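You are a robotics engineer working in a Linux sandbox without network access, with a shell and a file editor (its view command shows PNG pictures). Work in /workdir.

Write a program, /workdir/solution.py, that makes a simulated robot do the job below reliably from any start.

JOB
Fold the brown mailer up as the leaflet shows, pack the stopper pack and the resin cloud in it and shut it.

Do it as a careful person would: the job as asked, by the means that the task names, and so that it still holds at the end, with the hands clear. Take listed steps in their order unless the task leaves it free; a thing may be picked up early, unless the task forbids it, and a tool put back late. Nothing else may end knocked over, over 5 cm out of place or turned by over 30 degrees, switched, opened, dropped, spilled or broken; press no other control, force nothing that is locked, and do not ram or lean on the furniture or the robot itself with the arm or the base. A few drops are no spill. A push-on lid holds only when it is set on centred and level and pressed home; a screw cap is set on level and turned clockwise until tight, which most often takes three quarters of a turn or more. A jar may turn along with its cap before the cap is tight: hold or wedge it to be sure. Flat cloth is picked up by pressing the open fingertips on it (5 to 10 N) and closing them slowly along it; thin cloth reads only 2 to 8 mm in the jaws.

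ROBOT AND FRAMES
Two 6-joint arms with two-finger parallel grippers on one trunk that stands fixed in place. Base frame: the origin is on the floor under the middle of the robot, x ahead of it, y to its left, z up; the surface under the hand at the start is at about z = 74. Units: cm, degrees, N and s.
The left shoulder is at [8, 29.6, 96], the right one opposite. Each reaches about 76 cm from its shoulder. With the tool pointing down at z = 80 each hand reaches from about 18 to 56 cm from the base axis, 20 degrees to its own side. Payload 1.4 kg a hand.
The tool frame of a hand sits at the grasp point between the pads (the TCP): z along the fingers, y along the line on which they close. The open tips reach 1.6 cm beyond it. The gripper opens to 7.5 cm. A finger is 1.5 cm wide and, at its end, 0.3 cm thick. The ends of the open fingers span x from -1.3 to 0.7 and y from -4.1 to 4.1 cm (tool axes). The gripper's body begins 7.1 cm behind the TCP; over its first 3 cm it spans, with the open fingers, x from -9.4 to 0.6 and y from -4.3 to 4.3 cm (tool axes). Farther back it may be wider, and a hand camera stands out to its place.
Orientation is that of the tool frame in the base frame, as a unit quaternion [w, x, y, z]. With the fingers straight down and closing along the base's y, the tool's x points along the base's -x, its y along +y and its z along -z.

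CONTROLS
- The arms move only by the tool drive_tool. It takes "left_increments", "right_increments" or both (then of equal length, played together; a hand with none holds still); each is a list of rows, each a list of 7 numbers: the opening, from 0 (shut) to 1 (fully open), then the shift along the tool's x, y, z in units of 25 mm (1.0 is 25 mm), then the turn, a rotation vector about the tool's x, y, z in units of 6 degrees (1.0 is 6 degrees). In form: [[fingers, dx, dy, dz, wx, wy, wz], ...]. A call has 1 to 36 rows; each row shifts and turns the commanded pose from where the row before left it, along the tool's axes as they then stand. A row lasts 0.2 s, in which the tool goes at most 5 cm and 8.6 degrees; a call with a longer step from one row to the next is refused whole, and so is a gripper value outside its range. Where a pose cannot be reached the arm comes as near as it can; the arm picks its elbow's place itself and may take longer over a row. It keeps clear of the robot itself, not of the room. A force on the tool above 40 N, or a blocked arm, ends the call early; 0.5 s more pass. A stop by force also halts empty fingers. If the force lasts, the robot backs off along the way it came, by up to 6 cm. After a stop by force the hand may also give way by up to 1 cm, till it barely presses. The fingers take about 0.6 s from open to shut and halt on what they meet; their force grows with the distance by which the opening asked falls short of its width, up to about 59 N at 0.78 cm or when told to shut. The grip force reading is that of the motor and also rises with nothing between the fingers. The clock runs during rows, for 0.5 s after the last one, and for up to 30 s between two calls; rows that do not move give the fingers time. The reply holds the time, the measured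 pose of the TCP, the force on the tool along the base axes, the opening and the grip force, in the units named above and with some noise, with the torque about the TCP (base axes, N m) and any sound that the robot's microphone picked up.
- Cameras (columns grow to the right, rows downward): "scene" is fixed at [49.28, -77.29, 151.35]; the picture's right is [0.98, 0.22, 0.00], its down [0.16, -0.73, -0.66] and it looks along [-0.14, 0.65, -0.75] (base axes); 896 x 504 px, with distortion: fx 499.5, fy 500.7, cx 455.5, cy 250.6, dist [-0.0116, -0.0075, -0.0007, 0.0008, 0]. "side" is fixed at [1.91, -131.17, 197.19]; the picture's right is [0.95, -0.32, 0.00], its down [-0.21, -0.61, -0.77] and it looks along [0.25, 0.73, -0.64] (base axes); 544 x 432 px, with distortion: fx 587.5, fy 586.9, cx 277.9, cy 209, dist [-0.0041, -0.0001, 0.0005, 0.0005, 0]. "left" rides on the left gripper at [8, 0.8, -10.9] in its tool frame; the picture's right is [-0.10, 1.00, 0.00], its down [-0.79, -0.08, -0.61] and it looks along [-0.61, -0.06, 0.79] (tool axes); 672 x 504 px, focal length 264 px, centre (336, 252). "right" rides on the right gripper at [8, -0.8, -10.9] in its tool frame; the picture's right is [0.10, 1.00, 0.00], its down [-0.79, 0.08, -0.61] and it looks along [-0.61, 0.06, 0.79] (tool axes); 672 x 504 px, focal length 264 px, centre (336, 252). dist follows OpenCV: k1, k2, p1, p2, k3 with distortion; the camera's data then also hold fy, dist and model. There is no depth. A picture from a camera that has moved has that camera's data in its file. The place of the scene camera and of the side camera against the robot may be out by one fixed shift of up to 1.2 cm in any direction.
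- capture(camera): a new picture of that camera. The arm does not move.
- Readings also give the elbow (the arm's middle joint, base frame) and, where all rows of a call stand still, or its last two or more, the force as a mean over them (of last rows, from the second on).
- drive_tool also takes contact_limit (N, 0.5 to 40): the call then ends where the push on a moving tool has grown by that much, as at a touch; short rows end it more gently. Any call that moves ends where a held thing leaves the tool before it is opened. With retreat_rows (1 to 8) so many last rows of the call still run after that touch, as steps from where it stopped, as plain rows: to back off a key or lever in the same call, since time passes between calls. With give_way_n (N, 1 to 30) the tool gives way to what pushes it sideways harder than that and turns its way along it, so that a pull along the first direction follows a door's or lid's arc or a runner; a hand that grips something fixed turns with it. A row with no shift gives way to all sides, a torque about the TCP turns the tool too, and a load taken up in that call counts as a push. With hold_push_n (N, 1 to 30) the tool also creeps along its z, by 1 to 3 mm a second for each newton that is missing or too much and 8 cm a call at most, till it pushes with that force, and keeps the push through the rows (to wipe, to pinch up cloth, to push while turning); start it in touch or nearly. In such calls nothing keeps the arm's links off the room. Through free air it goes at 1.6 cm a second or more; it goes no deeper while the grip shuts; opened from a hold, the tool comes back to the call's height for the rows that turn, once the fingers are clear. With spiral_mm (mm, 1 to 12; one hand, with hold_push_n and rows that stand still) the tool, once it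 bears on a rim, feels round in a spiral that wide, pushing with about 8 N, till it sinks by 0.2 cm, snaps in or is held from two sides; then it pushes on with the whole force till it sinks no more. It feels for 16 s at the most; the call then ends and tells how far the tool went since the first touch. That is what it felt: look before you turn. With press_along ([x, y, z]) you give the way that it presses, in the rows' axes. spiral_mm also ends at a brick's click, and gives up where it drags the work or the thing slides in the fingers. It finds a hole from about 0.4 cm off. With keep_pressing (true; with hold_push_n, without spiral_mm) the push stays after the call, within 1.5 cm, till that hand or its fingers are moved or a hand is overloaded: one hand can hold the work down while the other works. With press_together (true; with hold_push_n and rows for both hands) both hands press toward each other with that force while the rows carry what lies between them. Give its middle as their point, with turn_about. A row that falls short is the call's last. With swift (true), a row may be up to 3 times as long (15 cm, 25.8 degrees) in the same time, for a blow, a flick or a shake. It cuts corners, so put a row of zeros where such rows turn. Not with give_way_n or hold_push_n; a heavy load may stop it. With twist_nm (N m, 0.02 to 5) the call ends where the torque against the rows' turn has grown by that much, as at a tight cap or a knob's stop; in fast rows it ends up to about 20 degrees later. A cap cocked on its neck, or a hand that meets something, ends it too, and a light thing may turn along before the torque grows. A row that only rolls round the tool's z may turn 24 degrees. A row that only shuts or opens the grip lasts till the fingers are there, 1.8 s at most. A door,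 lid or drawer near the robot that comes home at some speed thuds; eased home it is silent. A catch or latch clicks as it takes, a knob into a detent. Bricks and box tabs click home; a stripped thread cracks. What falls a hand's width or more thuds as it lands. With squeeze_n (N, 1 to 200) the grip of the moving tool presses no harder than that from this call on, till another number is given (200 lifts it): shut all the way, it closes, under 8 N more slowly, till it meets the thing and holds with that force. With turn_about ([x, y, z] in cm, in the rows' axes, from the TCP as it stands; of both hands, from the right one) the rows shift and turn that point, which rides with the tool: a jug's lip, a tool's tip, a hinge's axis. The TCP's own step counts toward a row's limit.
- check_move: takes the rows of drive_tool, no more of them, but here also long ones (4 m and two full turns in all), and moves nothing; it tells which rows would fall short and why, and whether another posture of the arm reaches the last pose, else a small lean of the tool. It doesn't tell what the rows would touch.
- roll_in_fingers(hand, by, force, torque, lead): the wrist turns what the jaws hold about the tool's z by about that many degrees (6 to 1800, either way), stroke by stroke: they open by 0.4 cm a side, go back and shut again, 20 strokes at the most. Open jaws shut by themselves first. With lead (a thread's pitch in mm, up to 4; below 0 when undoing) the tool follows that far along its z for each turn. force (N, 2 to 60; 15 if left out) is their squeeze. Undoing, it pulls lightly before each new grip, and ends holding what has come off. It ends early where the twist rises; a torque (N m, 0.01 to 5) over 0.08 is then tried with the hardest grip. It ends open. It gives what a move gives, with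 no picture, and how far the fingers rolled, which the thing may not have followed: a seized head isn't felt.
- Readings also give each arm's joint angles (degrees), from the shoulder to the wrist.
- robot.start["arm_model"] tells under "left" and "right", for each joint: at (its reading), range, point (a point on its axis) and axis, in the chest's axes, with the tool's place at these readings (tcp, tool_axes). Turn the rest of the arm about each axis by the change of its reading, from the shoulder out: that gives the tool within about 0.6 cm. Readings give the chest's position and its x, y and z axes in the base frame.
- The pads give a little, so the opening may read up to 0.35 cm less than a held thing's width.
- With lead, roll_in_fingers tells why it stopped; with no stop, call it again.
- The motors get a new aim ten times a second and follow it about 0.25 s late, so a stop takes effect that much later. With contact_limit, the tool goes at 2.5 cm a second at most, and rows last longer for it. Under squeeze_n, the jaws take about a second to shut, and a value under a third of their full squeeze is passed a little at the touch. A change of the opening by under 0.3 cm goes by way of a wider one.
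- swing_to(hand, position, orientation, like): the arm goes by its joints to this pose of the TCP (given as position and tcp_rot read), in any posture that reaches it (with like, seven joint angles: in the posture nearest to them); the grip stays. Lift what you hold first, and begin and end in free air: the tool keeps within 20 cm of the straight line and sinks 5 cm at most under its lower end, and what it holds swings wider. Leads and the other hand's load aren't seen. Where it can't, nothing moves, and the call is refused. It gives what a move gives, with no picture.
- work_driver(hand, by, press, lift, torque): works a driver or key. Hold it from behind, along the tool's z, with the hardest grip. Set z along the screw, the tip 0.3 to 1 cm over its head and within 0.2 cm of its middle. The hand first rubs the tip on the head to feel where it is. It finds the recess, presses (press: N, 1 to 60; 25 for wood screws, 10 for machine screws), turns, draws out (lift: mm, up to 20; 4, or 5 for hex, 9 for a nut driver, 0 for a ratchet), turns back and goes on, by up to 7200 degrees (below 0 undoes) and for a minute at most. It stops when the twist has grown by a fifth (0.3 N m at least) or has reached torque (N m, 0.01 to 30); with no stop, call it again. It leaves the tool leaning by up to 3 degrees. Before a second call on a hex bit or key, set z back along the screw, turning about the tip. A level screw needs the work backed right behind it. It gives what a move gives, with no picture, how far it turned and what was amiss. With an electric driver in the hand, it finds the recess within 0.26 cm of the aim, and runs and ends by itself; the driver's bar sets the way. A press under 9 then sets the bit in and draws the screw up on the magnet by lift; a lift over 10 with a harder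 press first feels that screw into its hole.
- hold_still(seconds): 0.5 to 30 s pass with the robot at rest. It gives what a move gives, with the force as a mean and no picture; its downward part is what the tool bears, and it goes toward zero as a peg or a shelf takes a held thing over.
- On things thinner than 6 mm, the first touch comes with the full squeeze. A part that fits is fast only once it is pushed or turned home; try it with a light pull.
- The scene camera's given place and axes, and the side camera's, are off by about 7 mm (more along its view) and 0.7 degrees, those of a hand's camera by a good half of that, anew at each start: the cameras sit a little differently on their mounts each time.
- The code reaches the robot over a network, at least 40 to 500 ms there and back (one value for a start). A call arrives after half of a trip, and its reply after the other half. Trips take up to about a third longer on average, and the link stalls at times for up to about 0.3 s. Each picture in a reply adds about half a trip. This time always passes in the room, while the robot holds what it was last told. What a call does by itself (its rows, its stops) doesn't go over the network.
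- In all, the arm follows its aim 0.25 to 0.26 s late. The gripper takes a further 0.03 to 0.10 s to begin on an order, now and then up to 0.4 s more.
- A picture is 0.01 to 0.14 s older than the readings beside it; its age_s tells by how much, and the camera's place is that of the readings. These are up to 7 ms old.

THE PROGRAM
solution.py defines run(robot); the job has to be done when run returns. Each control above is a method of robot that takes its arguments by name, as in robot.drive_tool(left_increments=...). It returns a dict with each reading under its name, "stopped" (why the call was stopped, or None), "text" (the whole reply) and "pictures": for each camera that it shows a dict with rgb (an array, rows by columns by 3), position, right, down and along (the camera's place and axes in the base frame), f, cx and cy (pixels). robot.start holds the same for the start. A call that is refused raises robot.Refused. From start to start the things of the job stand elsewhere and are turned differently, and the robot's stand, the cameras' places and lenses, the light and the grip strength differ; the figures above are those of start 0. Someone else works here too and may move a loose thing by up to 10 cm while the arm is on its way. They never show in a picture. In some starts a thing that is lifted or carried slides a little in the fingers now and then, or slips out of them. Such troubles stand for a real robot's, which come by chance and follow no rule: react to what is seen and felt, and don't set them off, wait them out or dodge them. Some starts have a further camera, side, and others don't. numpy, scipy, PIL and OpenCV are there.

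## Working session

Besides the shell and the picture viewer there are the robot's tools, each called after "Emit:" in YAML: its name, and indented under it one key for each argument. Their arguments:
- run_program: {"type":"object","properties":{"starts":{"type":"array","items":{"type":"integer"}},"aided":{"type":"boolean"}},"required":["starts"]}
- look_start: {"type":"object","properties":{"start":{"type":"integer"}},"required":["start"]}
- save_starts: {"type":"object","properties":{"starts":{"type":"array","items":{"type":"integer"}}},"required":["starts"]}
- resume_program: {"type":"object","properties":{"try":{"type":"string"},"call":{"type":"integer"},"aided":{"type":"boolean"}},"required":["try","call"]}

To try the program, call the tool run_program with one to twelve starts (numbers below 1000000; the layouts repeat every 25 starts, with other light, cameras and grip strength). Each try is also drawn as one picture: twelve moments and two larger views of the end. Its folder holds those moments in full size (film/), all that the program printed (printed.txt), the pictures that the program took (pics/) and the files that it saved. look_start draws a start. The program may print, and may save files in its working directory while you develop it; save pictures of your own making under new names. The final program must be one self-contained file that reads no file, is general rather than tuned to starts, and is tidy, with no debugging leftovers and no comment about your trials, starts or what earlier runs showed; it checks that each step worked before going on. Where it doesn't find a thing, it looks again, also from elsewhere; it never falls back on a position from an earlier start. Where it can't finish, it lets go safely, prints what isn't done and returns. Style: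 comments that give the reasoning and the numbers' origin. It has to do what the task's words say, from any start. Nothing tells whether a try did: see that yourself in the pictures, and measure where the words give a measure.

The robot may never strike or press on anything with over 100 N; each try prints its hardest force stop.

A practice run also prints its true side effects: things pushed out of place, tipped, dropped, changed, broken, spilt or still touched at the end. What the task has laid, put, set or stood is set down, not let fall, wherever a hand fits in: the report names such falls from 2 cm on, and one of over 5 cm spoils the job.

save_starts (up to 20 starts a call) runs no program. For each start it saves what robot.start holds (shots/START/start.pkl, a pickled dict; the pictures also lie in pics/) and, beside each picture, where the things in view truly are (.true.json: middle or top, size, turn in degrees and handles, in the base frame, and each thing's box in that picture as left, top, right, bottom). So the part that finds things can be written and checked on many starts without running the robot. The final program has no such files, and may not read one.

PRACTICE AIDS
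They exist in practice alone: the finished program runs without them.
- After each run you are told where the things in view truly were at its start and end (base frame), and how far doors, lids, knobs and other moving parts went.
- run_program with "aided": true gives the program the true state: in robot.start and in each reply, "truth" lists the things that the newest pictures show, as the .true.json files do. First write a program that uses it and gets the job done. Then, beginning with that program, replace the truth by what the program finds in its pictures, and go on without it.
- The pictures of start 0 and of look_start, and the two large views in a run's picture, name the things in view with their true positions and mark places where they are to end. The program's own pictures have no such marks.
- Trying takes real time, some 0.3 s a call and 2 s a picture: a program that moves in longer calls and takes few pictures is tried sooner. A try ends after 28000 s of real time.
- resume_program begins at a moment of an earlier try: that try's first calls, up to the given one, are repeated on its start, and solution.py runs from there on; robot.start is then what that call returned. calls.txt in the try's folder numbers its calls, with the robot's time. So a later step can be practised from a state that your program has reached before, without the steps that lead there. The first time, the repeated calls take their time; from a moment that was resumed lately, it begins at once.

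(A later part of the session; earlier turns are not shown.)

```bash
cd /workdir && cat lw lg brief; ./brief 81 | tail -40; ./lw 81/37 earsL sideL | head -70
```

```text
#!/usr/bin/env python3
# lw run/start [from] [to]: waypoints with only those true values that changed
import sys,re,subprocess,os
t=subprocess.run(['/workdir/lg',*sys.argv[1:]],env={**os.environ,'V':'1'},capture_output=True,text=True).stdout
o=''; last={}
for l in t.split('\n'):
    if l.startswith('TRUE'):
        m=re.search(r'\[(\S+), (\S+), (\S+)\] (\S+) (\S+)',l); d=dict(zip(('x','y','z','yaw','tilt'),map(float,m.groups())))
        d.update({a:float(b) for a,b in re.findall(r'(\w+)=(-?\d+)',l)})
        for k,v in d.items():
            if abs(v-last.get(k,-999))>=(.5 if len(k)==1 else 2): o+=f' {k}={v:g}'; last[k]=v
    else: o+='\n'+re.sub(r'>> stopped in (row \d+) \((.)\w* hand\): the (held thing|force)',r'>>\1 \2 \3',l.lstrip('.'))[:170].replace(' off ',' ').replace('-0. ','0 ').replace('. ',' ').replace('.]',']')
print(o)
#!/usr/bin/env python3
# lg [run number] [from checkpoint] [to checkpoint]; V=1 shows waypoints
import sys,re,glob,os
a=sys.argv[1:]+['']*3
n,_,st=a[0].partition('/')
d=sorted(glob.glob(f'/workdir/runs/{int(n):03d}_start'+(st or '*') if n.isdigit() else '/workdir/runs/*_start'+(st or '*')))[-1]; on=not a[1]; out='#### '+os.path.basename(d)
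for l in open(d+'/log.txt'):
    l=re.sub(r' +',' ',re.sub(r'\[ +','[',l.strip())).replace('_ear','E').replace('. ',' ').replace('.]',']').replace('np.float64','') if not l.startswith('   .') else '.'+re.sub(r' +',' ',re.sub(r'\[ +','[',l[4:].strip()))
    if l.startswith('CHECKPOINT'):
        n=l.split(); on=on or n[1]==a[1]
        if on: out+=f'\n@{n[1]} {n[3]} t={float(n[5]):.0f}'
        if n[1]==a[2]: break
    elif on and (l[0]!='.' or os.environ.get('V')): out+=(' ' if l[:2]=='==' and out.split('\n')[-1][0]=='@' else '\n')+l[:260].replace('STATE ','')
print(out)
#!/usr/bin/env python3
# brief run: one line per start
import sys,glob,re
for d in sorted(glob.glob(f'/workdir/runs/{int(sys.argv[1]):03d}_*'),key=lambda d:int(d.split('start')[1])):
    o=[]; cur=None
    for l in open(d+'/log.txt'):
        l=l.strip(); w=l.split()
        if l.startswith('CHECK'): o.append(f'@{w[1]}:{w[3]}'); t=w[5]
        elif l.startswith('== fold'): cur=w[2]
        elif 'STATE' in l and cur:
            m=re.search(' '+cur+r':(-?\d+)~\d+(\(.*?\))?',l)
            if m and (len(o)<1 or o[-1]!=m[1]+(m[2] or '')): o.append(m[1]+(m[2] or ''))
        elif l.startswith('failed'): o.append('F:'+('stop' if 'force' in l else 'reach' if 'reach' in l else ' '.join(w[-3:])))
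        elif l.startswith('FAILED'): o.append(l[:90])
        elif 'relocate' in l: o.append('reloc')
        elif 'left the tool' in l: o.append('lost')
        elif 'click' in l: o.append('click')
        elif l.startswith('grip to'): pass
        elif 'leant' in l or 'blocked' in l: o.append('LEANT')
        elif l.startswith('grip'): o.append('g'+w[2][0]+w[3])
        elif l.startswith('slide'): o.append('S')
        elif l.startswith('route'): o.append('route'+w[2])
        elif l.startswith('in box'): o.append('in%.0f'%float(w[-1]))
    print(d.split('start')[1]+':',' '.join(o))
25: @survey:35 gc17 @clear:48 S S 25(24) lost 82(83) 82(84) @front:118 80(80) @back:140 86(91) 86(90) @earsR:160 91(92) 94(91) @earsL:182 click 91(90) @sideL:206 click 90(90?) @sideR:227 gp19 in0 in27 gc15 in0 in26 @pack:273 95(91?) lost 94(92?) @wings:313 64(62) 91(92) @lid:339 @end:340
26: @survey:35 gp31 gc21 @clear:61 S S 13(13) 34(34) 83(84) @front:130 80(80) @back:152 93(91) 94(94) @earsR:172 87(86) 92(94) @earsL:194 click 91(90) @sideL:218 lost 90(90?) @sideR:243 gp14 in0 in29 gc19 in0 in26 @pack:290 97(90?) 97(90) click 96(90) 94(91?) @wings:329 65(63) 91(91) @lid:352 @end:353
28: @survey:35 gp19 gc0 gc20 gc18 gc12 @clear:91 S reloc S S S S S 31(30) 83(84) @front:195 80(82) @back:217 94(93) 94(94) @earsR:237 94(92) 93(90) @earsL:259 F:stop 50(51) lost click F:stop 91(90) @sideL:297 51(52?) lost 91(90?) @sideR:334 gp18 in0 route16 in31 gc-2 gc17 gc14 gc18 in0 route17 in26 @pack:396 lost 93(90?) 92(90?) @wings:437 67(66) 92(91) @lid:461 @end:462
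29: @survey:35 gp20 gc35 @clear:61 S reloc S 20(21) 83(84) @front:116 81(81) @back:138 93(92) 90(93) @earsR:158 90(89) 94(94) @earsL:180 click 91(90) @sideL:206 lost F:stop 91(90?) @sideR:232 gp22 in0 in28 gc20 in0 route16 in26 @pack:279 94(91?) reloc 96(93) @wings:321 55(55) reloc 9(7) reloc 10(15) lost reloc 21(24) LEANT F:the measured one 33(37) FAILED lid the crease 'lid' does not stay folded FAILED lid a move ended early: out of reach
30: @survey:35 gc28 @clear:48 S S 6(6) 24(23) lost 82(83) @front:119 80(81) @back:141 87(86) 86(86) @earsR:161 88(92) 94(95) @earsL:183 lost click 91(90) @sideL:208 lost lost click 90(90?) @sideR:233 gp41 in0 route16 in30 gc12 in0 route16 in26 @pack:280 98(91?) 99(91) lost 94(91?) @wings:320 63(62) 91(91) @lid:344 @end:345
32: @survey:35 gc16 @clear:48 S S 19(20) lost 82(83) @front:105 80(81) @back:127 93(90) 90(94) @earsR:147 94(92) 92(94) @earsL:169 click 91(90) @sideL:193 click 91(90?) @sideR:216 gp16 in0 in29 gc20 in0 route16 in26 @pack:262 95(90?) 92(90?) @wings:300 63(62) 92(91) @lid:324 @end:325
34: @survey:35 @clear:35 S S S 25(24) lost 82(83) @front:114 77(77) @back:136 89(90) 86(88) @earsR:156 91(91) 97(95) @earsL:178 lost click 90(90) @sideL:204 click 90(90?) @sideR:229 gp19 in0 in0 gp17 in0 in0 gp28 in0 in30 gc23 in0 in26 @pack:296 95(91?) 95(93?) @wings:334 63(62) 92(91) @lid:358 @end:359
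37: @survey:35 gp57 gc33 @clear:61 S reloc S 22(21) lost 83(83) @front:120 80(80) @back:142 87(87) 90(90) @earsR:162 94(93) 90(93) @earsL:184 lost 50(52) FAILED sideL the crease 'outerL' does not stay folded 50(52) FAILED sideL the crease 'outerL' does not stay folded
40: @survey:35 @clear:35 S 21(20) lost 82(83) @front:80 81(81) @back:102 94(93) 84(88) @earsR:122 96(93) 95(96) @earsL:144 click 80(90) @sideL:169 click 90(90?) @sideR:192 gp25 in0 in27 gc20 in0 in25 @pack:238 93(90?) 92(91?) @wings:277 68(67) 91(91) @lid:302 @end:303
43: @survey:35 @clear:35 S S S 22(22) lost 84(84) @front:101 81(81) @back:123 94(93) 97(96) @earsR:143 91(94) 94(92) @earsL:165 click 87(90) @sideL:191 click F:stop 90(90?) @sideR:218 gp59 in0 in28 gc14 in0 lost in0 gc10 in0 in0 gc18 in0 route16 in25 @pack:290 99(91?) 98(91) 92(91?) @wings:330 66(66) 91(91) @lid:355 @end:356
44: @survey:35 gp7 @clear:48 S reloc S reloc S reloc S S 4(6) 27(26) lost 82(83) 83(84) @front:173 reloc 82(82) @back:198 92(90) 90(93) @earsR:218 88(90) 99(96) @earsL:241 click 91(90) @sideL:266 89(90?) @sideR:290 gp16 in0 in29 gc9 in0 route14 in25 @pack:337 94(90?) click 97(96?) @wings:389 62(61) 92(91) @lid:413 @end:414
45: @survey:35 gp58 gc3 gc18 @clear:67 S 28(27) lost 82(83) 83(85) @front:124 81(81) @back:146 87(90) 96(95) @earsR:166 92(93) 90(90) @earsL:188 click 90(90) @sideL:212 click 91(90?) @sideR:236 gp31 in0 in23 gc16 in0 in0 gc18 in0 route14 in25 @pack:290 94(90?) 92(90?) @wings:329 65(63) 90(92) @lid:353 @end:354

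#### 081_start37
@earsL 184 t=469
spot [45 6 -76] -> [44 6 -100] 18 -65
187 >> right hand out of reach, approached as far as the arm can: row 1 (row 1: the arm can't take that pose from this posture; short by 0.0 cm and 4.0 degrees)
189 r [8.7 -5.8 8.9] [0.4 -1.3 -0.7] F [-4 3 -2] g 4.5
191 r [16.6 9.8 14.4] [0 0.2 0 ] F [1 -8 0] g 4.0
192 45.0 5.7 -97 err 0.9 -0.2 -0 wingL:-3~1(-13) frontER:88~1(79) m 175/185
193 r [6.8 8.4 10.5] [-0.2 0.1 0.3] F [2 -5 1] g 3.5
195 r [6.8 5 10.6] [-0.2 0.3 0.5] F [-1 5 3] g 0.2
spot [45 6 -97] -> [45 6 -97] 18 18
196 l [17 -3 13] [-0.2 -0.1 0.1] F [-2 -5 0] g 7.5
197 44.9 6.2 -97 err 0.5 -0.1 -1 tilt 1 wingL:-4~1(-13) frontER:88~1(79) m 197/214
slip [0.4 -0.2 0.5 0.9 0.3 0.3]
== fold outerL 0
198 l [25.3 -1 2.5] [-0.2 0.3 0.1] F [-4 -4 3] g 0.0
200 l [20.7 -1 1.7] [-0.2 0.2 0 ] F [2 4 -4] g 0.0
203 l [6.8 -1 2 ] [-0.2 0.5 0.6] F [1 0 5] g 2.2
204 >>row 3 l held thing left the tool; the commanded pose is now the measured one
204 l [8.5 -1 1.6] [-0.2 0.6 0.7] F [-1 1 -1] g 1.6
205 l [8.5 -1 1.3] [-0.1 0.5 0.8] F [4 -6 15] g 0.9
206 l [8.5 -1 0.8] [-0.1 0.6 1.1] F [5 -11 25] g 1.0
207 l [8.5 -1 0.3] [0 0.5 1.2] F [5 -9 29] g 1.0
208 l [8.5 -1 -0.1] [0 0.7 1.2] F [4 -12 29] g 1.0
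209 l [8.5 -1 12 ] [-0.2 0 -0.1] F [1 -5 0] g 7.5
211 l [17 -3 13] [0 0 0] F [-1 -1 0] g 7.5
212 44.8 6.5 -98 err 0.1 -0.3 -2 frontEL:92~2(85) wingL:-5~1(-13) outerL:50~1(52) topL:37~4(38) innerL:67~4(66) frontER:88~1(79) m 158/170
== fold outerL 1
213 l [15.2 -1 3.3] [-0.2 -0.2 0.4] F [0 0 3] g 7.5
214 l [9.2 -1 3.3] [0 -0.1 0 ] F [2 2 -1] g 7.5
215 l [6.8 -1 2 ] [-0.3 0.1 0.4] F [-2 2 1] g 2.3
216 l [8.5 -1 1.6] [-0.4 0.1 0.4] F [-1 -1 4] g 1.2
217 l [8.5 -1 1.3] [-0.4 0.2 0.5] F [3 -3 3] g 0.9
218 l [8.5 -1 0.8] [-0.5 0.2 0.9] F [6 -8 16] g 0.9
219 l [8.5 -1 0.3] [-0.4 0.1 1.1] F [5 -9 28] g 0.9
220 l [8.5 -1 -0.1] [-0.4 0 1.2] F [5 -9 31] g 0.9
221 l [8.5 -1 12 ] [-0.2 0.1 0.1] F [0 0 -2] g 7.5
222 l [17 -3 13] [0 -0.1 0.2] F [-1 -2 1] g 7.5
223 44.8 6.5 -97 err 0.1 -0.3 -1 frontEL:92~2(86) wingL:-5~1(-13) outerL:50~1(52) topL:37~4(38) innerL:69~4(69) frontER:88~2(79) m 169/177
== fold outerL 2
224 l [15.2 -1 3.3] [-0.3 0 0.4] F [2 0 3] g 7.5
225 l [9.2 -1 3.3] [0.1 0 -0.1] F [1 -1 -1] g 7.5
226 l [6.8 -1 2 ] [-0.3 0.2 0.5] F [-1 2 3] g 2.0
227 l [8.5 -1 1.6] [-0.4 0.1 0.4] F [0 1 3] g 1.4
228 l [8.5 -1 1.3] [-0.4 0.1 0.5] F [4 -6 11] g 0.9
229 l [8.5 -1 0.8] [-0.4 0.2 0.9] F [5 -8 17] g 0.9
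230 l [8.5 -1 0.3] [-0.4 0.3 1.2] F [5 -10 26] g 1.0
231 l [8.5 -1 -0.1] [-0.4 0.4 1.3] F [4 -9 25] g 1.0
232 l [8.5 -1 12 ] [-0.2 -0.2 -0.1] F [0 0 -2] g 7.5
233 l [17 -3 13] [-0.1 0.1 0 ] F [-2 -5 0] g 7.5
234 44.7 6.5 -98 err 0.2 -0.3 -2 frontEL:92~2(86) wingL:-6~1(-13) outerL:50~1(52) topL:38~4(38) innerL:69~4(70) frontER:88~2(79) m 161/175
== fold outerL 3
235 l [15.2 -1 3.3] [-0.4 0 0.2] F [1 0 3] g 7.5
236 l [9.2 -1 3.3] [0.1 -0.1 -0.2] F [3 3 -1] g 7.5
237 l [6.8 -1 2 ] [-0.3 0.2 0.5] F [-1 0 3] g 2.3
238 l [8.5 -1 1.6] [-0.4 0.2 0.4] F [1 -4 4] g 1.2
239 l [8.5 -1 1.3] [-0.5 0.3 0.5] F [4 -5 7] g 0.9
240 l [8.5 -1 0.8] [-0.5 0.3 0.9] F [7 -8 18] g 0.9
241 l [8.5 -1 0.3] [-0.4 0.2 1.2] F [6 -9 28] g 0.9
242 l [8.5 -1 -0.1] [-0.3 0.1 1.3] F [4 -11 32] g 0.9
243 l [8.5 -1 12 ] [-0.2 -0.1 0 ] F [0 -1 -4] g 7.5
244 l [17 -3 13] [-0.1 0.1 0.2] F [-3 -5 0] g 7.5
245 44.8 6.5 -97 err 0.1 -0.2 -1 frontEL:92~2(86) wingL:-6~1(-13) outerL:50~1(52) topL:38~4(38) innerL:69~4(70) frontER:87~2(79) m 167/176
FAILED sideL the crease 'outerL' does not stay folded x=45 y=6.6 z=74.2 yaw=-96 tilt=0 back=88 backER=87 frontEL=86 frontER=79 innerL=70 outerL=52 topL=38 wingL=-13
252 r [16.6 6.4 15.1] [0.4 0.1 -0.1] F [2 -4 0] g 4.0
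253 44.7 5.6 -100 err 0.9 -0.1 -1 wingL:-6~1(-13) m 192/217
254 r [6.8 6.7 10.9] [0.4 0 0 ] F [3 -6 1] g 3.5
256 r [6.8 5 10.6] [0.1 0.3 0.4] F [0 6 5] g 0.2
spot [45 6 -100] -> [45 6 -100] 18 18
257 l [17 -3 13] [0 0 0.1] F [-2 -3 1] g 7.5
```

```bash
cd /workdir && cat exp/e1.py; cat mk; cat dev.py | head -150; ls runs/081_start37 | head -100 | tr '\n' ' '; grep -n "TRUE" runs/081_start37/log.txt | tail -5
```

```text
def run(robot):
    main(robot)
#!/bin/bash
# mk exp.py [checkpoint.pkl ...]
cd /workdir; cat src/*.py exp/dbg.py > solution.py
e=$1; shift
python3 - "$@" >> solution.py <<'PY'
import sys,re,os
o={}
for p in sys.argv[1:]:
    name=p.split('ck_')[1][:-4]
    t=[float(l.split()[5]) for l in open(os.path.dirname(p)+'/log.txt') if l.startswith('CHECKPOINT '+name+' ')][-1]
    o[t]=(name,open(p,'rb').read())
print('BLOBS='+repr(o))
PY
cat $e >> solution.py; python3 -m py_compile solution.py
import glob,pickle,sys,json,time
for f in sorted(glob.glob('/workdir/src/*.py')): exec(compile(open(f).read(),f,'exec'))
np.set_printoptions(precision=2,suppress=True,linewidth=200)
def load(f): return pickle.load(open(f,'rb'))
def draw(view,cam,angles,label='',scale=1):
    im=(255*(view.pic.rgb[:,:,::-1]/255)**.8).astype(np.uint8)
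    im=cv2.resize(im,None,fx=scale,fy=scale,interpolation=cv2.INTER_CUBIC)
    for uv in view.visible_edges(cam,angles)[2]: cv2.circle(im,tuple((((uv+.5)*scale-.5)*16).astype(int).tolist()),14,(0,255,0),-1,cv2.LINE_AA,4)
    cv2.putText(im,label,(5,18),0,.55,(0,255,255)); return im
def grid(ims,cols,w=None,f='v/a.jpg'):
    if w: ims=[cv2.resize(i,(w,i.shape[0]*w//i.shape[1]),interpolation=cv2.INTER_AREA) for i in ims]
    h=max(i.shape[0] for i in ims); ims=[np.pad(i,((0,h-i.shape[0]),(0,0),(0,0))) for i in ims]
    ims+= [ims[0]*0]*(-len(ims)%cols)
    cv2.imwrite(f,np.vstack([np.hstack(ims[i:i+cols]) for i in range(0,len(ims),cols)]))
def moves(run):
    out=[]
    with open(run+'/moves.pkl','rb') as f:
        while True:
            try: out.append(pickle.load(f))
            except EOFError: return out
def lowest(h,T,gap=1):
    return min(min(min(a[2],b[2])-r for a,b,r in arm_capsules(h,T)),min(apply(T,P[P[:,2]<0])[:,2].min() for P in gripper_pieces(gap)))-74
def chk(h,T,gap=1):
    q,m=joints_for(h,T); return f"{m:4.0f}/{self_clearance({h:T}):3.0f}/{lowest(h,T,gap):4.1f}"
MU=np.diag([-1.,1,1,1]); MY=np.diag([1.,-1,1,1])
def sd(h,T): return T if h=='right' else MU@T@MY
PL=[(40,0,-90),(44,0,-90),(48,0,-90),(44,7,-90),(46,14,-90),(44,16,-75),(42,20,-65),(44,0,-80),(44,0,-100)]
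def table(label,Ts,gap=1,places=None):
    "Ts: right-hand poses in box frame; prints room/plate clearance per placement for both hands"
    s=''
    for h in HANDS:
        s+=' '+h[0]+':'
        lo=99
        for x,y,a in places or PL:
            B=pose((x,y,74),rz(a)); W=[B@sd(h,T) for T in Ts]
            s+=f" {min(joints_for(h,T)[1] for T in W):3.0f}/{min(9,min(self_clearance({h:T}) for T in W)):<2.0f}"; lo=min(lo,min(lowest(h,T,gap) for T in W))
    print(f'{label:14s}',s,f'low {lo:.1f}')
def fmap(jobs,yaws,xs=(38,42,46,50),ys=(-6,0,6,12,18)):
    "jobs: [(hand,[T..])]; prints least joint room (plate clearance x5) per placement"
    print('      '+' | '.join(f'yaw {a}'.ljust(4*len(ys)) for a in yaws)); print('  y   '+' | '.join(''.join(f'{y:4d}' for y in ys) for a in yaws))
    for x in xs:
        print(f'x {x}  '+' | '.join(''.join(f"{min(min(joints_for(h,W)[1],5*self_clearance({h:W})) for h,Ts in jobs for W in [pose((x,y,74),rz(a))@sd(h,T) for T in Ts]):4.0f}" for y in ys) for a in yaws))
from scipy.spatial import ConvexHull
import functools,itertools
def _pp(n):
    ol=PANELS[n][3]; g=np.array([(x,y,.15) for x in np.arange(ol[:,0].min(),ol[:,0].max(),.9) for y in np.arange(ol[:,1].min(),ol[:,1].max(),.9)])
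    return np.vstack([g[inside(ol,g)],EDGES[n][0],np.c_[ol,np.full(len(ol),.15)]])
PP={n:_pp(n) for n in PANELS}
@functools.lru_cache(None)
def hulls(gap):
    P=gripper_pieces(gap); P=[block((-9.4,.6),(-4.3,4.3),(-10,-7.1)),P[1],block((6.8,10),(-2.2,2.2),(-13.4,-10.2)),block((-1.5,7),(-.8,.8),(-12.6,-11))]+P[2:]
    names=['palm','motor','cam','rod']+[f'f{s}{i}' for s in '-+' for i in range(4)]
    return [(n,p,np.unique(ConvexHull(p).equations.round(5),axis=0)) for n,p in zip(names,P)]
def cloud(angles):
    ps=panel_poses(angles); return np.vstack([apply(ps[n],PP[n]) for n in PANELS]),np.concatenate([[n]*len(PP[n]) for n in PANELS])
def clear(T,gap,cl,work=(),B=None,hand='right'):
    "least clearance of the tool (box frame) to panels / table; fingers may touch panels in work"
    P,own=cl; Q=apply(inv(T),P); w=np.isin(own,work); best=(9,'')
    for n,V,E in hulls(gap):
        d=(Q@E[:,:3].T+E[:,3]).max(1)-.15
        if n[-1]=='0': continue
        if n[0]=='f': d=np.where(w,9,d)
        i=d.argmin(); best=min(best,(d[i],n+':'+own[i]),(apply(T,V)[:,2].min(),n+':table'))
    if B is not None:
        W=apply(B,P)
        for k,(a,b,r) in enumerate(arm_capsules(hand,B@T)[2:5]):
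            t=np.clip((W-a)@(b-a)/((b-a)@(b-a)),0,1); d=np.linalg.norm(W-a-t[:,None]*(b-a),axis=1)-r; i=d.argmin(); best=min(best,(d[i],f'arm{k}:'+own[i]))
    return round(best[0],1),best[1]
class G: pt={}
def tell(*a): pass
class Stub:
    "records waypoints only"
    def __init__(s,B,ang,T0={}):
        s.est=Estimate(); s.est.assume_box(B,.1,.1); s.robot=s; s.T=dict(T0); s.room=s.close=99; s.gap={h:0 for h in HANDS}
        for n,a in ang.items(): s.est.assume(n,a,1)
        s.reply={'text':'click','stopped':None,'clock':0,**{h+k:0.25 for h in HANDS for k in ('_grip_force','_finger_gap')}}
    def move(s,paths,*a,**k):
        paths={h:p if isinstance(p,list) else [p] for h,p in paths.items()}
        for i in range(max(map(len,paths.values()))):
            for h,p in paths.items():
                T=p[i] if i<len(p) else None; T=T[0] if isinstance(T,tuple) else T
                if T is not None: s.T[h]=T; s.room=min(s.room,joints_for(h,T)[1])
            s.close=min(s.close,self_clearance(s.T))
        return True
    def aim(s,h): return s.T[h]
    where=aim
    def __getattr__(s,n): return lambda *a,**k:s.reply
def dmap(f,yaws,xs,ys,ang={}):
    print('      '+' | '.join(f'yaw {a}'.ljust(4*len(ys)) for a in yaws)); print('  y   '+' | '.join(''.join(f'{y:4d}' for y in ys) for a in yaws))
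    def one(x,y,a):
        r=Stub(pose((x,y,74),rz(a)),ang); f(Folder(r)); return f'{r.room:4.0f}' if r.close>1.5 or r.room<0 else f' c{r.close:<2.0f}'
    for x in xs: print(f'x {x}  '+' | '.join(''.join(one(x,y,a) for y in ys) for a in yaws))
def log(*a): print(*a)
def wmap(work,yaws,xs=(40,44,48,52),ys=(-6,0,6,12,18,24)):
    def one(x,y,a):
        P=[{h:s.pose(h,flat_pose(x,y,a)) for h,s in w.items()} for w in work]
        r=min(joints_for(h,T)[1] for p in P for h,T in p.items()); c=4*min(self_clearance(p) for p in P)
        return f'{max(r,-99):4.0f}' if r<c or c>18 else f'{"c%d"%c:>4}'
    for x in xs: print(f'{x} '+' | '.join(''.join(one(x,y,a) for y in ys) for a in yaws))
calls.txt ck_back.pkl ck_clear.pkl ck_earsL.pkl ck_earsR.pkl ck_front.pkl ck_survey.pkl f013_left.jpg f013_right.jpg f013_scene.jpg f015_left.jpg f017_left.jpg f019_left.jpg f021_left.jpg f023_left.jpg f026_right.jpg f028_right.jpg f030_right.jpg f032_right.jpg f034_right.jpg f064_right.jpg f071_left.jpg f074_left.jpg f074_scene.jpg f078_right.jpg f086_left.jpg f089_left.jpg f091_left.jpg f100_left.jpg f105_left.jpg f120_left.jpg f123_right.jpg f129_left.jpg f142_left.jpg f144_left.jpg f150_right.jpg f156_right.jpg f162_right.jpg f167_right.jpg f172_left.jpg f178_left.jpg f184_left.jpg f192_right.jpg f197_left.jpg f212_left.jpg f223_left.jpg f234_left.jpg f245_left.jpg f253_right.jpg f258_left.jpg f269_left.jpg f280_left.jpg f291_left.jpg f302_left.jpg film film.png log.txt map.png moves.pkl p003_scene.jpg p004_left.jpg p005_right.jpg p007_scene.jpg p008_left.jpg p009_right.jpg p011_scene.jpg p012_left.jpg p013_right.jpg p015_left.jpg p017_left.jpg p019_left.jpg p021_left.jpg p023_left.jpg p026_right.jpg p028_right.jpg p030_right.jpg p032_right.jpg p034_right.jpg p037_right.jpg p047_right.jpg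 p050_left.jpg p060_left.jpg p064_right.jpg p071_left.jpg p072_scene.jpg p073_left.jpg p074_right.jpg p078_right.jpg p086_left.jpg p089_left.jpg p091_left.jpg p100_left.jpg p105_left.jpg p120_left.jpg p123_right.jpg p129_left.jpg p142_left.jpg p144_left.jpg p150_right.jpg p156_right.jpg 30:    TRUE relocate [42.9, 8.1, 74.2] -87.0 0 
191:    TRUE  [45.0, 6.6, 74.2] -96.0 0 back=88 back_earL?90 back_earR=87 front?80 front_earL=86 front_earR=79 innerL=70 outerL=52 topL=38 wingL=-13
249:    TRUE  [44.8, 6.7, 74.2] -98.0 0 back=87 back_earL?90 back_earR=87 front?80 front_earL=86 front_earR=79 innerL=70 lid=3 outerL=52 topL=38 wingL=-13
```

```bash
cd /workdir && cat src/c_model.py | head -80
```

```text
BOARD = 0.3


def build_panels():
    """The blank lying flat: u to its right, v toward the lid, origin under the floor's middle.

    name -> (parent, point on the crease, way the panel sticks out, outline, free edges)."""
    def mirrored(half):
        return half + [(-u, v) for u, v in half[::-1]]

    def both_ends(half):
        return half + [(u, -v) for u, v in half[::-1]]

    notch = [(1.05 * cosd(a), -11.4 + 1.05 * sind(a)) for a in (0, 36, 72)]
    corner = [(5.2 + 2 * cosd(a), 25.0 + 2 * sind(a)) for a in (0, 30, 60, 90)]
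    panels = {
        "floor": (None, (0, 0), (0, 1), mirrored([(8.84, -5.15), (8.84, 5.15)]), []),
        "front": ("floor", (0, -5.15), (0, -1), mirrored([(8.6, -5.15), (8.6, -11.4)] + notch), range(1, 8)),
        "back": ("floor", (0, 5.15), (0, 1), mirrored([(8.6, 5.15), (8.6, 11.45)]), []),
        "lid": ("back", (0, 11.45), (0, 1), mirrored([(7.7, 11.45), (7.7, 21.43)]), []),
        "tuck": ("lid", (0, 21.43), (0, 1), mirrored([(7.2, 21.43)] + corner), range(9)),
    }
    ear = [(8.5, 5.42), (12.8, 5.42), (13.27, 5.9), (13.27, 9.58), (10.7, 11.0), (8.5, 11.1)]
    wing = [(7.7, 11.6), (8.6, 11.7), (10.0, 12.4), (11.5, 13.8), (12.9, 15.9), (12.9, 18.8), (7.7, 20.9)]
    for side, s in (("L", -1), ("R", 1)):
        for name, parent, outline, free in (
                ("front_ear", "front", [(u, -v) for u, v in ear], range(5)),
                ("back_ear", "back", ear, range(5)),
                ("wing", "lid", wing, range(6)),
                ("outer", "floor", both_ends([(8.84, 5.15), (15.14, 5.15)]), (0, 2)),
                ("top", "outer" + side, both_ends([(15.14, 4.8), (15.81, 4.8)]), (0, 2)),
                ("inner", "top" + side, both_ends([(15.81, 4.77), (21.9, 4.5)]), range(3))):
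            panels[name + side] = (parent, (s * outline[0][0], 0), (s, 0), [(s * u, v) for u, v in outline], free)
    return {name: (parent, vec(*at, BOARD / 2), vec(*out, 0), np.array(outline, float), list(free))
            for name, (parent, at, out, outline, free) in panels.items()}


PANELS = build_panels()
CREASES = list(PANELS)[1:]


def panel_poses(angles):
    """For each panel the motion from its flat place to its folded one (box frame)."""
    poses = {}
    for name, (parent, at, out, _, _) in PANELS.items():
        if parent is None:
            poses[name] = np.eye(4)
        else:
            R = rot((out[1], -out[0], 0), angles.get(name, 0.0))
            poses[name] = poses[parent] @ pose(at - R @ at, R)
    return poses


def inside(outline, pts):
    """Which points lie in a polygon."""
    a, b = outline[:, None], np.roll(outline, -1, 0)[:, None]
    x, y = pts[:, 0], pts[:, 1]
    spans = (a[..., 1] > y) != (b[..., 1] > y)
    cross = a[..., 0] + (y - a[..., 1]) * (b[..., 0] - a[..., 0]) / (b[..., 1] - a[..., 1] + 1e-12)
    return (spans & (x < cross)).sum(0) % 2 == 1


def edge_samples(name, spacing=0.45):
    """Points along a panel's outline, their outward normals, and the panel beyond (-1 at a cut edge)."""
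    outline, free = PANELS[name][3:]
    following = np.roll(outline, -1, 0)
    turn = np.sign(np.sum(outline[:, 0] * following[:, 1] - outline[:, 1] * following[:, 0]))
    pts, normals, cut = [], [], []
    for i, (a, b) in enumerate(zip(outline, following)):
        n = int(np.linalg.norm(b - a) / spacing)
        d = unit(b - a)
        for k in range(n):
            pts.append((*(a + (b - a) * (k + 0.5) / n), BOARD / 2))
            normals.append((turn * d[1], -turn * d[0], 0))
            cut.append(i in free)
    pts, normals, cut = np.array(pts), np.array(normals), np.array(cut)
    covers = np.array([inside(panel[3], pts + 0.2 * normals) for panel in PANELS.values()])
    use = cut | covers.any(0)
```

```bash
cd /workdir && cat exp/dbg.py; ./mont v/a.jpg 2 672 runs/081_start37/p197_left.jpg runs/081_start37/p212_left.jpg; ./lw 81/29 sideL sideR; ./lw 81/28 earsL sideR;
```

```text
# ---- development only
import builtins, pickle, time, copy, os
np.set_printoptions(precision=2,suppress=True,linewidth=200)
class G: ask=None; sync=False; dry=False; strict=False; match=''; n=0; T={}; seen=set(); log=None; verbose=False; rig=None; pt={}; touch={}
def log(*a):
    if G.log is None: G.log=open('log.txt','w')
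    builtins.print(*a,file=G.log,flush=True)
NAMES={'front wall':'front','back wall':'back','lid':'lid','tuck flap':'tuck'}
for _s,_S in (('left','L'),('right','R')):
    for _a,_b in (('front ear','front_ear'),('back ear','back_ear'),('lid wing','wing'),('outer wall','outer'),('wall top','top'),('inner wall','inner')): NAMES[_s+' '+_a]=_b+_S
def _upd(r):
    G.seen=set()
    for t in r.get('truth',[]):
        n=t['name'].replace('brown mailer ',''); n=NAMES.get(n,n); G.T[n]=t; G.seen.add(n)
class Spy:
    def __init__(s,robot): s._r=robot; s.start=robot.start; s.Refused=robot.Refused; _upd(robot.start)
    def __getattr__(s,name):
        def f(**k):
            r=getattr(s._r,name)(**k); G.n+=1; _upd(r)
            if name=='capture':
                c=k['camera']; d=r['pictures'][c]; e=G.rig.est; cv2.imwrite(f"p{G.n:03d}_{c}.jpg",d['rgb'][:,:,::-1],[cv2.IMWRITE_JPEG_QUALITY,93,cv2.IMWRITE_JPEG_SAMPLING_FACTOR,cv2.IMWRITE_JPEG_SAMPLING_FACTOR_444])
                with open('shots.pkl','ab') as o: pickle.dump(dict(n=G.n,cam=c,data={a:b for a,b in d.items() if a!='rgb'},readings={a:b for a,b in G.rig.reply.items() if a not in('pictures','truth','text')},x=e.x,P=e.P,mount=e.mount,tints=G.rig.tints,truth={n:G.T[n] for n in G.seen},ask=G.ask),o)
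                G.ask=None
            return r
        return f
def true_box():
    m=G.T['brown mailer']; return pose([*m['centre'][:2],74],rz(m['yaw']))
def tell(label='',force=0):
    if G.dry and G.verbose and not force: return
    if 'brown mailer' not in G.T: return log('   ',label)
    m=G.T['brown mailer']
    log('    TRUE',label,m['centre'],m['yaw'],m.get('tilt'),' '.join(f"{n}{'=' if n in G.seen else '?'}{t['now']:.0f}" for n,t in sorted(G.T.items()) if 'now' in t and abs(t['now'])>2.9))
def trace_fit(est,name,view,now,y,m,e):
    cam=nudged(now,y); ang={n:a+d for (n,a),d in zip(est.angles().items(),y[6:])}
    im=np.ascontiguousarray(view.pic.rgb[:,:,::-1])
    for uv in view.visible_edges(cam,ang)[2]: cv2.circle(im,tuple((uv*16).astype(int).tolist()),10,(0,255,0),-1,cv2.LINE_AA,4)
    cv2.imwrite(f'f{G.n:03d}_{name}.jpg',im)
    G.match=f'{int(m)}/{int(e)}'
    if m<.6*e: log(G.n,'fit',name,int(m),int(e),y[:6].round(1))
def trace_plan(rig,rows):
    for h,r in rows.items():
        q,m=min((joints_for(h,T) for T,_ in r),key=lambda a:a[1])
        if m<0: log('!! unreachable',G.n+1,h,round(m,1),q.round())
    n=len(r); c=min(self_clearance({h:rows[h][i][0] if h in rows else rig.command[h] for h in HANDS}) for i in sorted({*range(0,n,3),n-1}))
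    if c<1.5: log('!! close',G.n+1,round(c,1))
def trace_move(rig,rows):
    B=rig.est.box()
    with open('moves.pkl','ab') as f: pickle.dump((G.n,dict(rig.command),{k:v for k,v in rig.reply.items() if k not in('pictures','truth')}),f)
    if G.verbose:
        for h in rows:
            pt=G.pt.get(h,TIP); a=apply(inv(B)@rig.where(h),pt)
            log(G.n,h[0],a,'e',a-apply(inv(B)@rig.aim(h),pt),'F',np.round(rig.force(h)@B[:3,:3]).astype(int),'g',rig.reply[h+'_finger_gap'])
        if G.dry: tell(' '.join(f'{k}={v:.0f}' for k,v in G.touch.items()),1)
    for l in rig.reply['text'].split('\n'):
        if not l.startswith(('clock','left_','right_','chest','left joints','right joints','stops so','hardest press')): log(G.n,'  >>',l[:250])
    if G.strict and 'left the tool' not in rig.reply['text'] and (rig.reply['stopped'] or 'out of reach' in rig.reply['text']): raise SystemExit
def checkpoint(b,name):
    """save state so that resume_program can go on from this call"""
    d=dict(b.rig.__dict__); d['est']=dict(b.est.__dict__); d.pop('reply'); d.pop('robot')
    pickle.dump((d,(b.table and b.table.__dict__,b.items,[{k:(v.__name__ if callable(v) else v) for k,v in o.__dict__.items() if k not in('bench','rig','est')} for o in (G.folder,G.packer)]),G.n,G.T),open(f'ck_{name}.pkl','wb')); log('CHECKPOINT',name,'call',G.n,'clock',b.rig.reply['clock'])
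def restore(b,blob):
    d,(t,b.items,o),G.n,T=pickle.loads(blob); G.folder.__dict__.update(o[0]); G.folder.grip_at=globals().get(G.folder.grip_at); G.packer.__dict__.update(o[1]); b.est.__dict__.update(d.pop('est')); b.rig.__dict__.update(d); G.T={**T,**G.T}
    b.table=Table.__new__(Table); b.table.__dict__.update(t)
def trace_survey(b,pics):
    tb=b.table; im=np.dstack([np.clip(tb.to_any*12+60,0,255)*(tb.to_any>0)]*3).astype(np.uint8); im[tb.to_tall<0]=(90,0,0); im[abs(tb.depth(tb.cells))<.6]=(0,0,255)
    im[tb.index(np.vstack([apply(b.est.box(),surface_points({})),b.item_points()]))]=(0,120,0); cv2.imwrite('map.png',im[::-1,::-1])
    log('SURVEY edge',tb.azimuth,tb.edge,[len(s) for s in b.rig.shifts.values()],*[v.round(2) for v in b.rig.tints.values()]); trace_state(b,{})
    for n,T in b.items.items(): trace_item(n,(T,0))
def trace_item(n,f):
    t=G.T.get(n)
    if f is None: return log(G.n,'item',n,'none',t and t['centre'])
    log(G.n,'item',n,f[0][:2,3].round(1),round(f[1],2),*(('err',f[0][:2,3]-t['centre'][:2],round((yaw_of(f[0])-t['yaw']+90)%180-90)) if t else ()))
def trace_state(b,creases):
    if G.sync and set(creases)-G.seen:
        seen=set(G.seen); b.rig.picture('scene'); G.seen|=seen
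    A=b.est.angles(); B=b.est.box(); s=f"{G.n} STATE {B[0,3]:.1f} {B[1,3]:.1f} {yaw_of(B):.0f}"
    if 'brown mailer' in G.T:
        D=inv(true_box())@B; s+=f" err {D[0,3]:.1f} {D[1,3]:.1f} {yaw_of(D):.0f}"+(f" tilt {G.T['brown mailer'].get('tilt')}" if G.T['brown mailer'].get('tilt') else '')
    for n in CREASES:
        t=G.T.get(n,{}).get('now')
        if n in creases or (n in G.seen and t is not None and abs(t-A[n])>6): s+=f" {n}:{A[n]:.0f}~{b.est.spread(n)[0]:.0f}"+(f"({t:.0f}{'' if n in G.seen else '?'})" if t is not None else '')
    log(s,'m',G.match)
    for n in G.seen&set(CREASES) if G.sync else ():
        if abs(G.T[n]['now']-A[n])>3: b.est.assume(n,G.T[n]['now'],2)
def sync(j,s=2):
    for n in CREASES:
        if n in G.T and 'now' in G.T[n]: j.est.assume(n,G.T[n]['now'],s)
def need(n,lo,hi=999):
    if not lo<=G.T[n]['now']<=hi and not (G.dry and not hasattr(G,'O')): log('NEED',n); raise SystemExit
def trace_stop(f,h,s):
    rig=f.rig; B=rig.est.box(); k=SIDE[h]; a=apply(inv(B)@rig.where(h),s.point*(1,k,1))*(k,1,1)
    log('   .',G.n,h[0],s.p.round(1),'off',(a-s.p).round(1),'F',np.round(rig.force(h)@B[:3,:3]*(k,1,1)).astype(int),'g',round(rig.opening(h),1))
    if G.pics: rig.picture(h if G.pics is True else G.pics); tell()
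G.pics=False
NAMES_='survey clear front back earsR earsL sideL sideR pack wings lid end'.split()
def main(robot,last='end',pics=(),again=1):
    j=Job(Spy(robot)); b=j.bench; G.rig,G.folder,G.packer=b.rig,j.folder,j.packer; names=NAMES_; S=[(n,f) for n,(_,f) in zip(names,j.steps())]; i=0
    if BLOBS: AFTER,BLOB=BLOBS[min(BLOBS,key=lambda t:abs(t-robot.start['clock']))]; restore(b,BLOB); i=names.index(AFTER)+1
    for n,f in S[i:names.index(last)+1]:
        G.pics=n in pics
        for k in range(again+1):
            try: f(); break
            except Failed as e: log('FAILED',n,e); b.rig.picture('scene'); tell(); j.withdraw()
        else: return b
        checkpoint(b,n)
    b.rig.picture('scene'); tell('END'); return b
def split(n=2):
    old=Folder.go
    def go(s,h,stops,*a,**k):
        for i in range(0,len(stops),n): old(s,h,stops[i:i+n],*a,**k)
    Folder.go=go

#### 081_start29
@sideL 206 t=546
spot [46 -1 -105] -> [46 -1 -105] 18 18
208 r [15.5 6 15.6] [0.2 0 -0.2] F [0 -3 -3] g 4.5
210 l [10 -6 8.1] [-0.3 -0.1 0 ] F [2 5 -2] g 4.0
211 45.7 -1.4 -104 err 0.4 -0.1 -0 m 139/160
212 l [4.8 -5.7 4.7] [-0.2 -0.1 0.1] F [0 -3 2] g 3.5
214 l [4.8 -5.2 4.3] [-0.2 0.1 0.4] F [0 -3 5] g 0.2
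spot [46 -1 -104] -> [46 -1 -104] 18 18
215 r [17 -3 13] [0.2 0 0 ] F [0 -1 2] g 7.5
216 45.7 -2.0 -104 err 1.0 0.0 -1 m 179/186
slip [0.1 0.4 0.4 -0.6 0.4 0.1]
== fold outerR 0
217 r [25.3 -1 2.5] [0.1 0 0.1] F [0 -2 3] g 0.0
219 r [20.7 -1 1.7] [0.1 0 0 ] F [0 2 -3] g 0.0
222 >>row 4 r held thing left the tool; the commanded pose is now the measured one
222 r [6.8 -1 2 ] [-0.5 0.6 0.9] F [-3 2 2] g 2.2
223 r [8.5 -1 1.6] [-0.7 0.6 0.9] F [5 -8 23] g 1.8
224 r [8.5 -1 1.3] [-0.7 0.6 1.1] F [5 -8 26] g 1.9
225 r [8.5 -1 0.8] [-0.5 0.5 1.2] F [6 -8 29] g 1.9
226 r [8.5 -1 0.3] [-0.4 0.4 1.5] F [6 -10 36] g 1.9
227 >>row 2 r force on the tool passed its limit at 41 N (the readings are from after the stop); the commanded pose is now the measured one
failed: a move ended early: stopped in row 2 (right hand): the force on the tool passed its limit at 41 N (the readings are from after the stop); the commanded pose is no
229 l [4.8 -5.2 4.3] [-0.1 0.1 0.4] F [3 -2 6] g 0.2
231 r [17 -3 13] [0 0 0] F [0 2 -2] g 7.5
232 45.6 -2.4 -104 err 1.1 -0.3 -1 outerR:91~2(90?) topR:78~5(70) innerR:100~6(109?) m 140/142
@sideR 232 t=602


#### 081_start28
@earsL 259 t=646
spot [43 15 -76] -> [42 16 -90] 18 -37
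263 r [8.7 -5.8 8.9] [-0.2 -0.1 -0.2] F [-4 4 -1] g 4.5
264 r [16.6 8.3 14.8] [-0.2 -0.1 0.2] F [1 0 0] g 4.0
265 43.1 16.0 -89 err 0.2 -0.5 -0 wingL:-4~1(-17) m 181/186
266 r [6.8 7.4 10.8] [-0.1 -0.1 0.1] F [5 -8 0] g 3.5
268 r [6.8 5 10.6] [-0.3 0.1 0.2] F [-1 8 3] g 0.2
spot [43 16 -89] -> [44 16 -80] 18 8
270 l [17 -3 13] [0.2 -0.1 0 ] F [-3 -2 1] g 7.5
271 42.9 16.6 -80 err -0.1 -0.5 0 tilt 1 wingL:-4~1(-17) m 189/202
slip [0.7 -0.4 0.2 0.3 0.7 -0.3]
== fold outerL 0
272 l [25.3 -1 2.5] [-0.1 -0.3 0.2] F [-2 -3 2] g 0.0
274 l [20.7 -1 1.7] [0.1 0.1 0 ] F [1 1 -3] g 0.0
277 l [6.8 -1 2 ] [-0.4 0.5 0.5] F [-3 -2 8] g 2.3
278 l [8.5 -1 1.6] [-0.7 0.5 0.8] F [3 -9 23] g 1.6
279 l [8.5 -1 1.3] [-0.7 0.4 0.8] F [3 -10 27] g 1.6
280 >>row 2 l force on the tool passed its limit at 41 N (the readings are from after the stop); the commanded pose is now the measured one
failed: a move ended early: stopped in row 2 (left hand): the force on the tool passed its limit at 41 N (the readings are from after the stop); the commanded pose is now
282 r [6.8 5 10.6] [0 0.2 0.3] F [0 9 3] g 0.2
284 l [17 -3 13] [0 -0.1 -0.1] F [1 1 -2] g 7.5
285 42.9 16.5 -80 err 0.1 -0.7 0 wingL:-4~1(-17) outerL:50~1(51) topL:39~4(53) innerL:69~4(55) m 153/170
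== fold outerL 1
286 l [15.2 -1 3.3] [-0.3 0.1 0.2] F [1 0 2] g 7.5
287 l [9.2 -1 3.3] [0.1 0 0 ] F [3 1 2] g 7.5
288 l [6.8 -1 2 ] [0 0.1 0.3] F [1 -1 4] g 2.2
289 >>row 3 l held thing left the tool; the commanded pose is now the measured one
289 l [8.5 -1 1.6] [-0.1 0.2 0.4] F [-2 3 -3] g 1.3
290 l [8.5 -1 1.3] [0 0.2 0.5] F [5 -6 17] g 0.9
291 l [8.5 -1 0.8] [0 0.2 0.7] F [6 -10 28] g 1.0
292 >> heard: click
292 >>row 2 l force on the tool passed its limit at 43 N (the readings are from after the stop); the commanded pose is now the measured one
failed: a move ended early: stopped in row 2 (left hand): the force on the tool passed its limit at 43 N (the readings are from after the stop); the commanded pose is now
294 r [6.8 5 10.6] [0 0.3 0.2] F [0 8 3] g 0.2
296 l [17 -3 13] [0 0 -0] F [3 4 -1] g 7.5
297 42.8 17.0 -80 err -0.4 -0.7 -0 wingL:-5~1(-17) outerL:91~2(90) topL:79~5(80) innerL:100~6(99?) m 155/163
@sideL 297 t=729
spot [43 17 -80] -> [43 17 -80] 18 18
299 r [15.5 6 15.6] [0 0.1 0 ] F [1 -10 -2] g 4.5
302 l [10 -5.7 8.1] [-0.2 0.1 0 ] F [1 5 0] g 4.0
303 42.8 16.8 -80 err -0.3 -0.7 -0 wingL:-5~1(-17) m 120/159
304 l [4.8 -5.6 4.7] [-0.4 0 0.3] F [1 0 2] g 3.5
306 l [4.8 -5.2 4.3] [-0.5 0.1 0.5] F [3 -4 16] g 0.2
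spot [43 17 -80] -> [43 17 -80] 18 18
307 r [17 -3 13] [0.1 0 -0.2] F [0 1 1] g 7.4
308 43.3 16.3 -80 err 0.3 -0.5 -1 wingL:-6~1(-17) m 176/197
slip [-0.3 0.1 0.5 -1.3 -0.1 0.3]
== fold outerR 0
309 r [25.3 -1 2.5] [0.1 -0.1 0.1] F [-1 -4 3] g 0.0
311 r [20.7 -1 1.7] [-0.1 -0.1 -0.1] F [-1 3 -4] g 0.0
314 r [6.8 -1 2 ] [-0.3 0.6 0.6] F [-3 1 8] g 2.3
315 r [8.5 -1 1.6] [-0.5 0.6 0.9] F [4 -6 13] g 1.7
316 r [8.5 -1 1.3] [-0.8 0.5 1.2] F [6 -6 15] g 1.7
317 r [8.5 -1 0.8] [-0.7 0.5 1.5] F [3 -3 23] g 1.8
318 r [8.5 -1 0.3] [-0.5 0.5 1.9] F [6 -8 28] g 1.8
319 r [8.5 -1 -0.1] [-0.4 0.5 2 ] F [5 -9 28] g 1.8
320 r [8.5 -1 12 ] [-0.1 -0.1 -0.2] F [2 -2 -3] g 7.5
321 r [17 -3 13] [0 -0.2 -0.3] F [0 5 0] g 7.5
322 43.4 16.2 -79 err 0.3 -0.5 -0 wingL:-6~1(-17) outerR:51~1(52?) topR:41~4(55) innerR:70~4(56) m 140/148
== fold outerR 1
323 r [15.2 -1 3.3] [0.2 0 0.1] F [2 -5 2] g 7.5
324 r [9.2 -1 3.3] [0.3 0.3 -0.1] F [4 -4 3] g 7.5
325 r [6.8 -1 2 ] [-0.2 0.3 0.1] F [-4 6 0] g 2.2
326 >>row 3 r held thing left the tool; the commanded pose is now the measured one
326 r [8.5 -1 1.6] [-0.5 0.3 0.5] F [-3 4 1] g 1.5
327 r [8.5 -1 1.3] [-0.3 0.3 0.6] F [7 -9 8] g 0.9
328 r [8.5 -1 0.8] [-0.4 0.2 1 ] F [6 -8 16] g 0.9
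329 r [8.5 -1 0.3] [-0.3 0.3 1.3] F [5 -9 19] g 1.0
330 r [8.5 -1 -0.1] [-0.2 0.3 1.6] F [6 -9 26] g 1.0
331 r [8.5 -1 12 ] [0 -0.1 -0.5] F [3 -3 -4] g 7.5
333 r [17 -3 13] [0 0 -0] F [-1 5 0] g 7.5
334 43.6 16.0 -79 err 0.5 -0.5 -0 wingL:-6~1(-17) outerR:91~2(90?) topR:78~5(78) innerR:100~6(103?) m 122/123
@sideR 334 t=813
```

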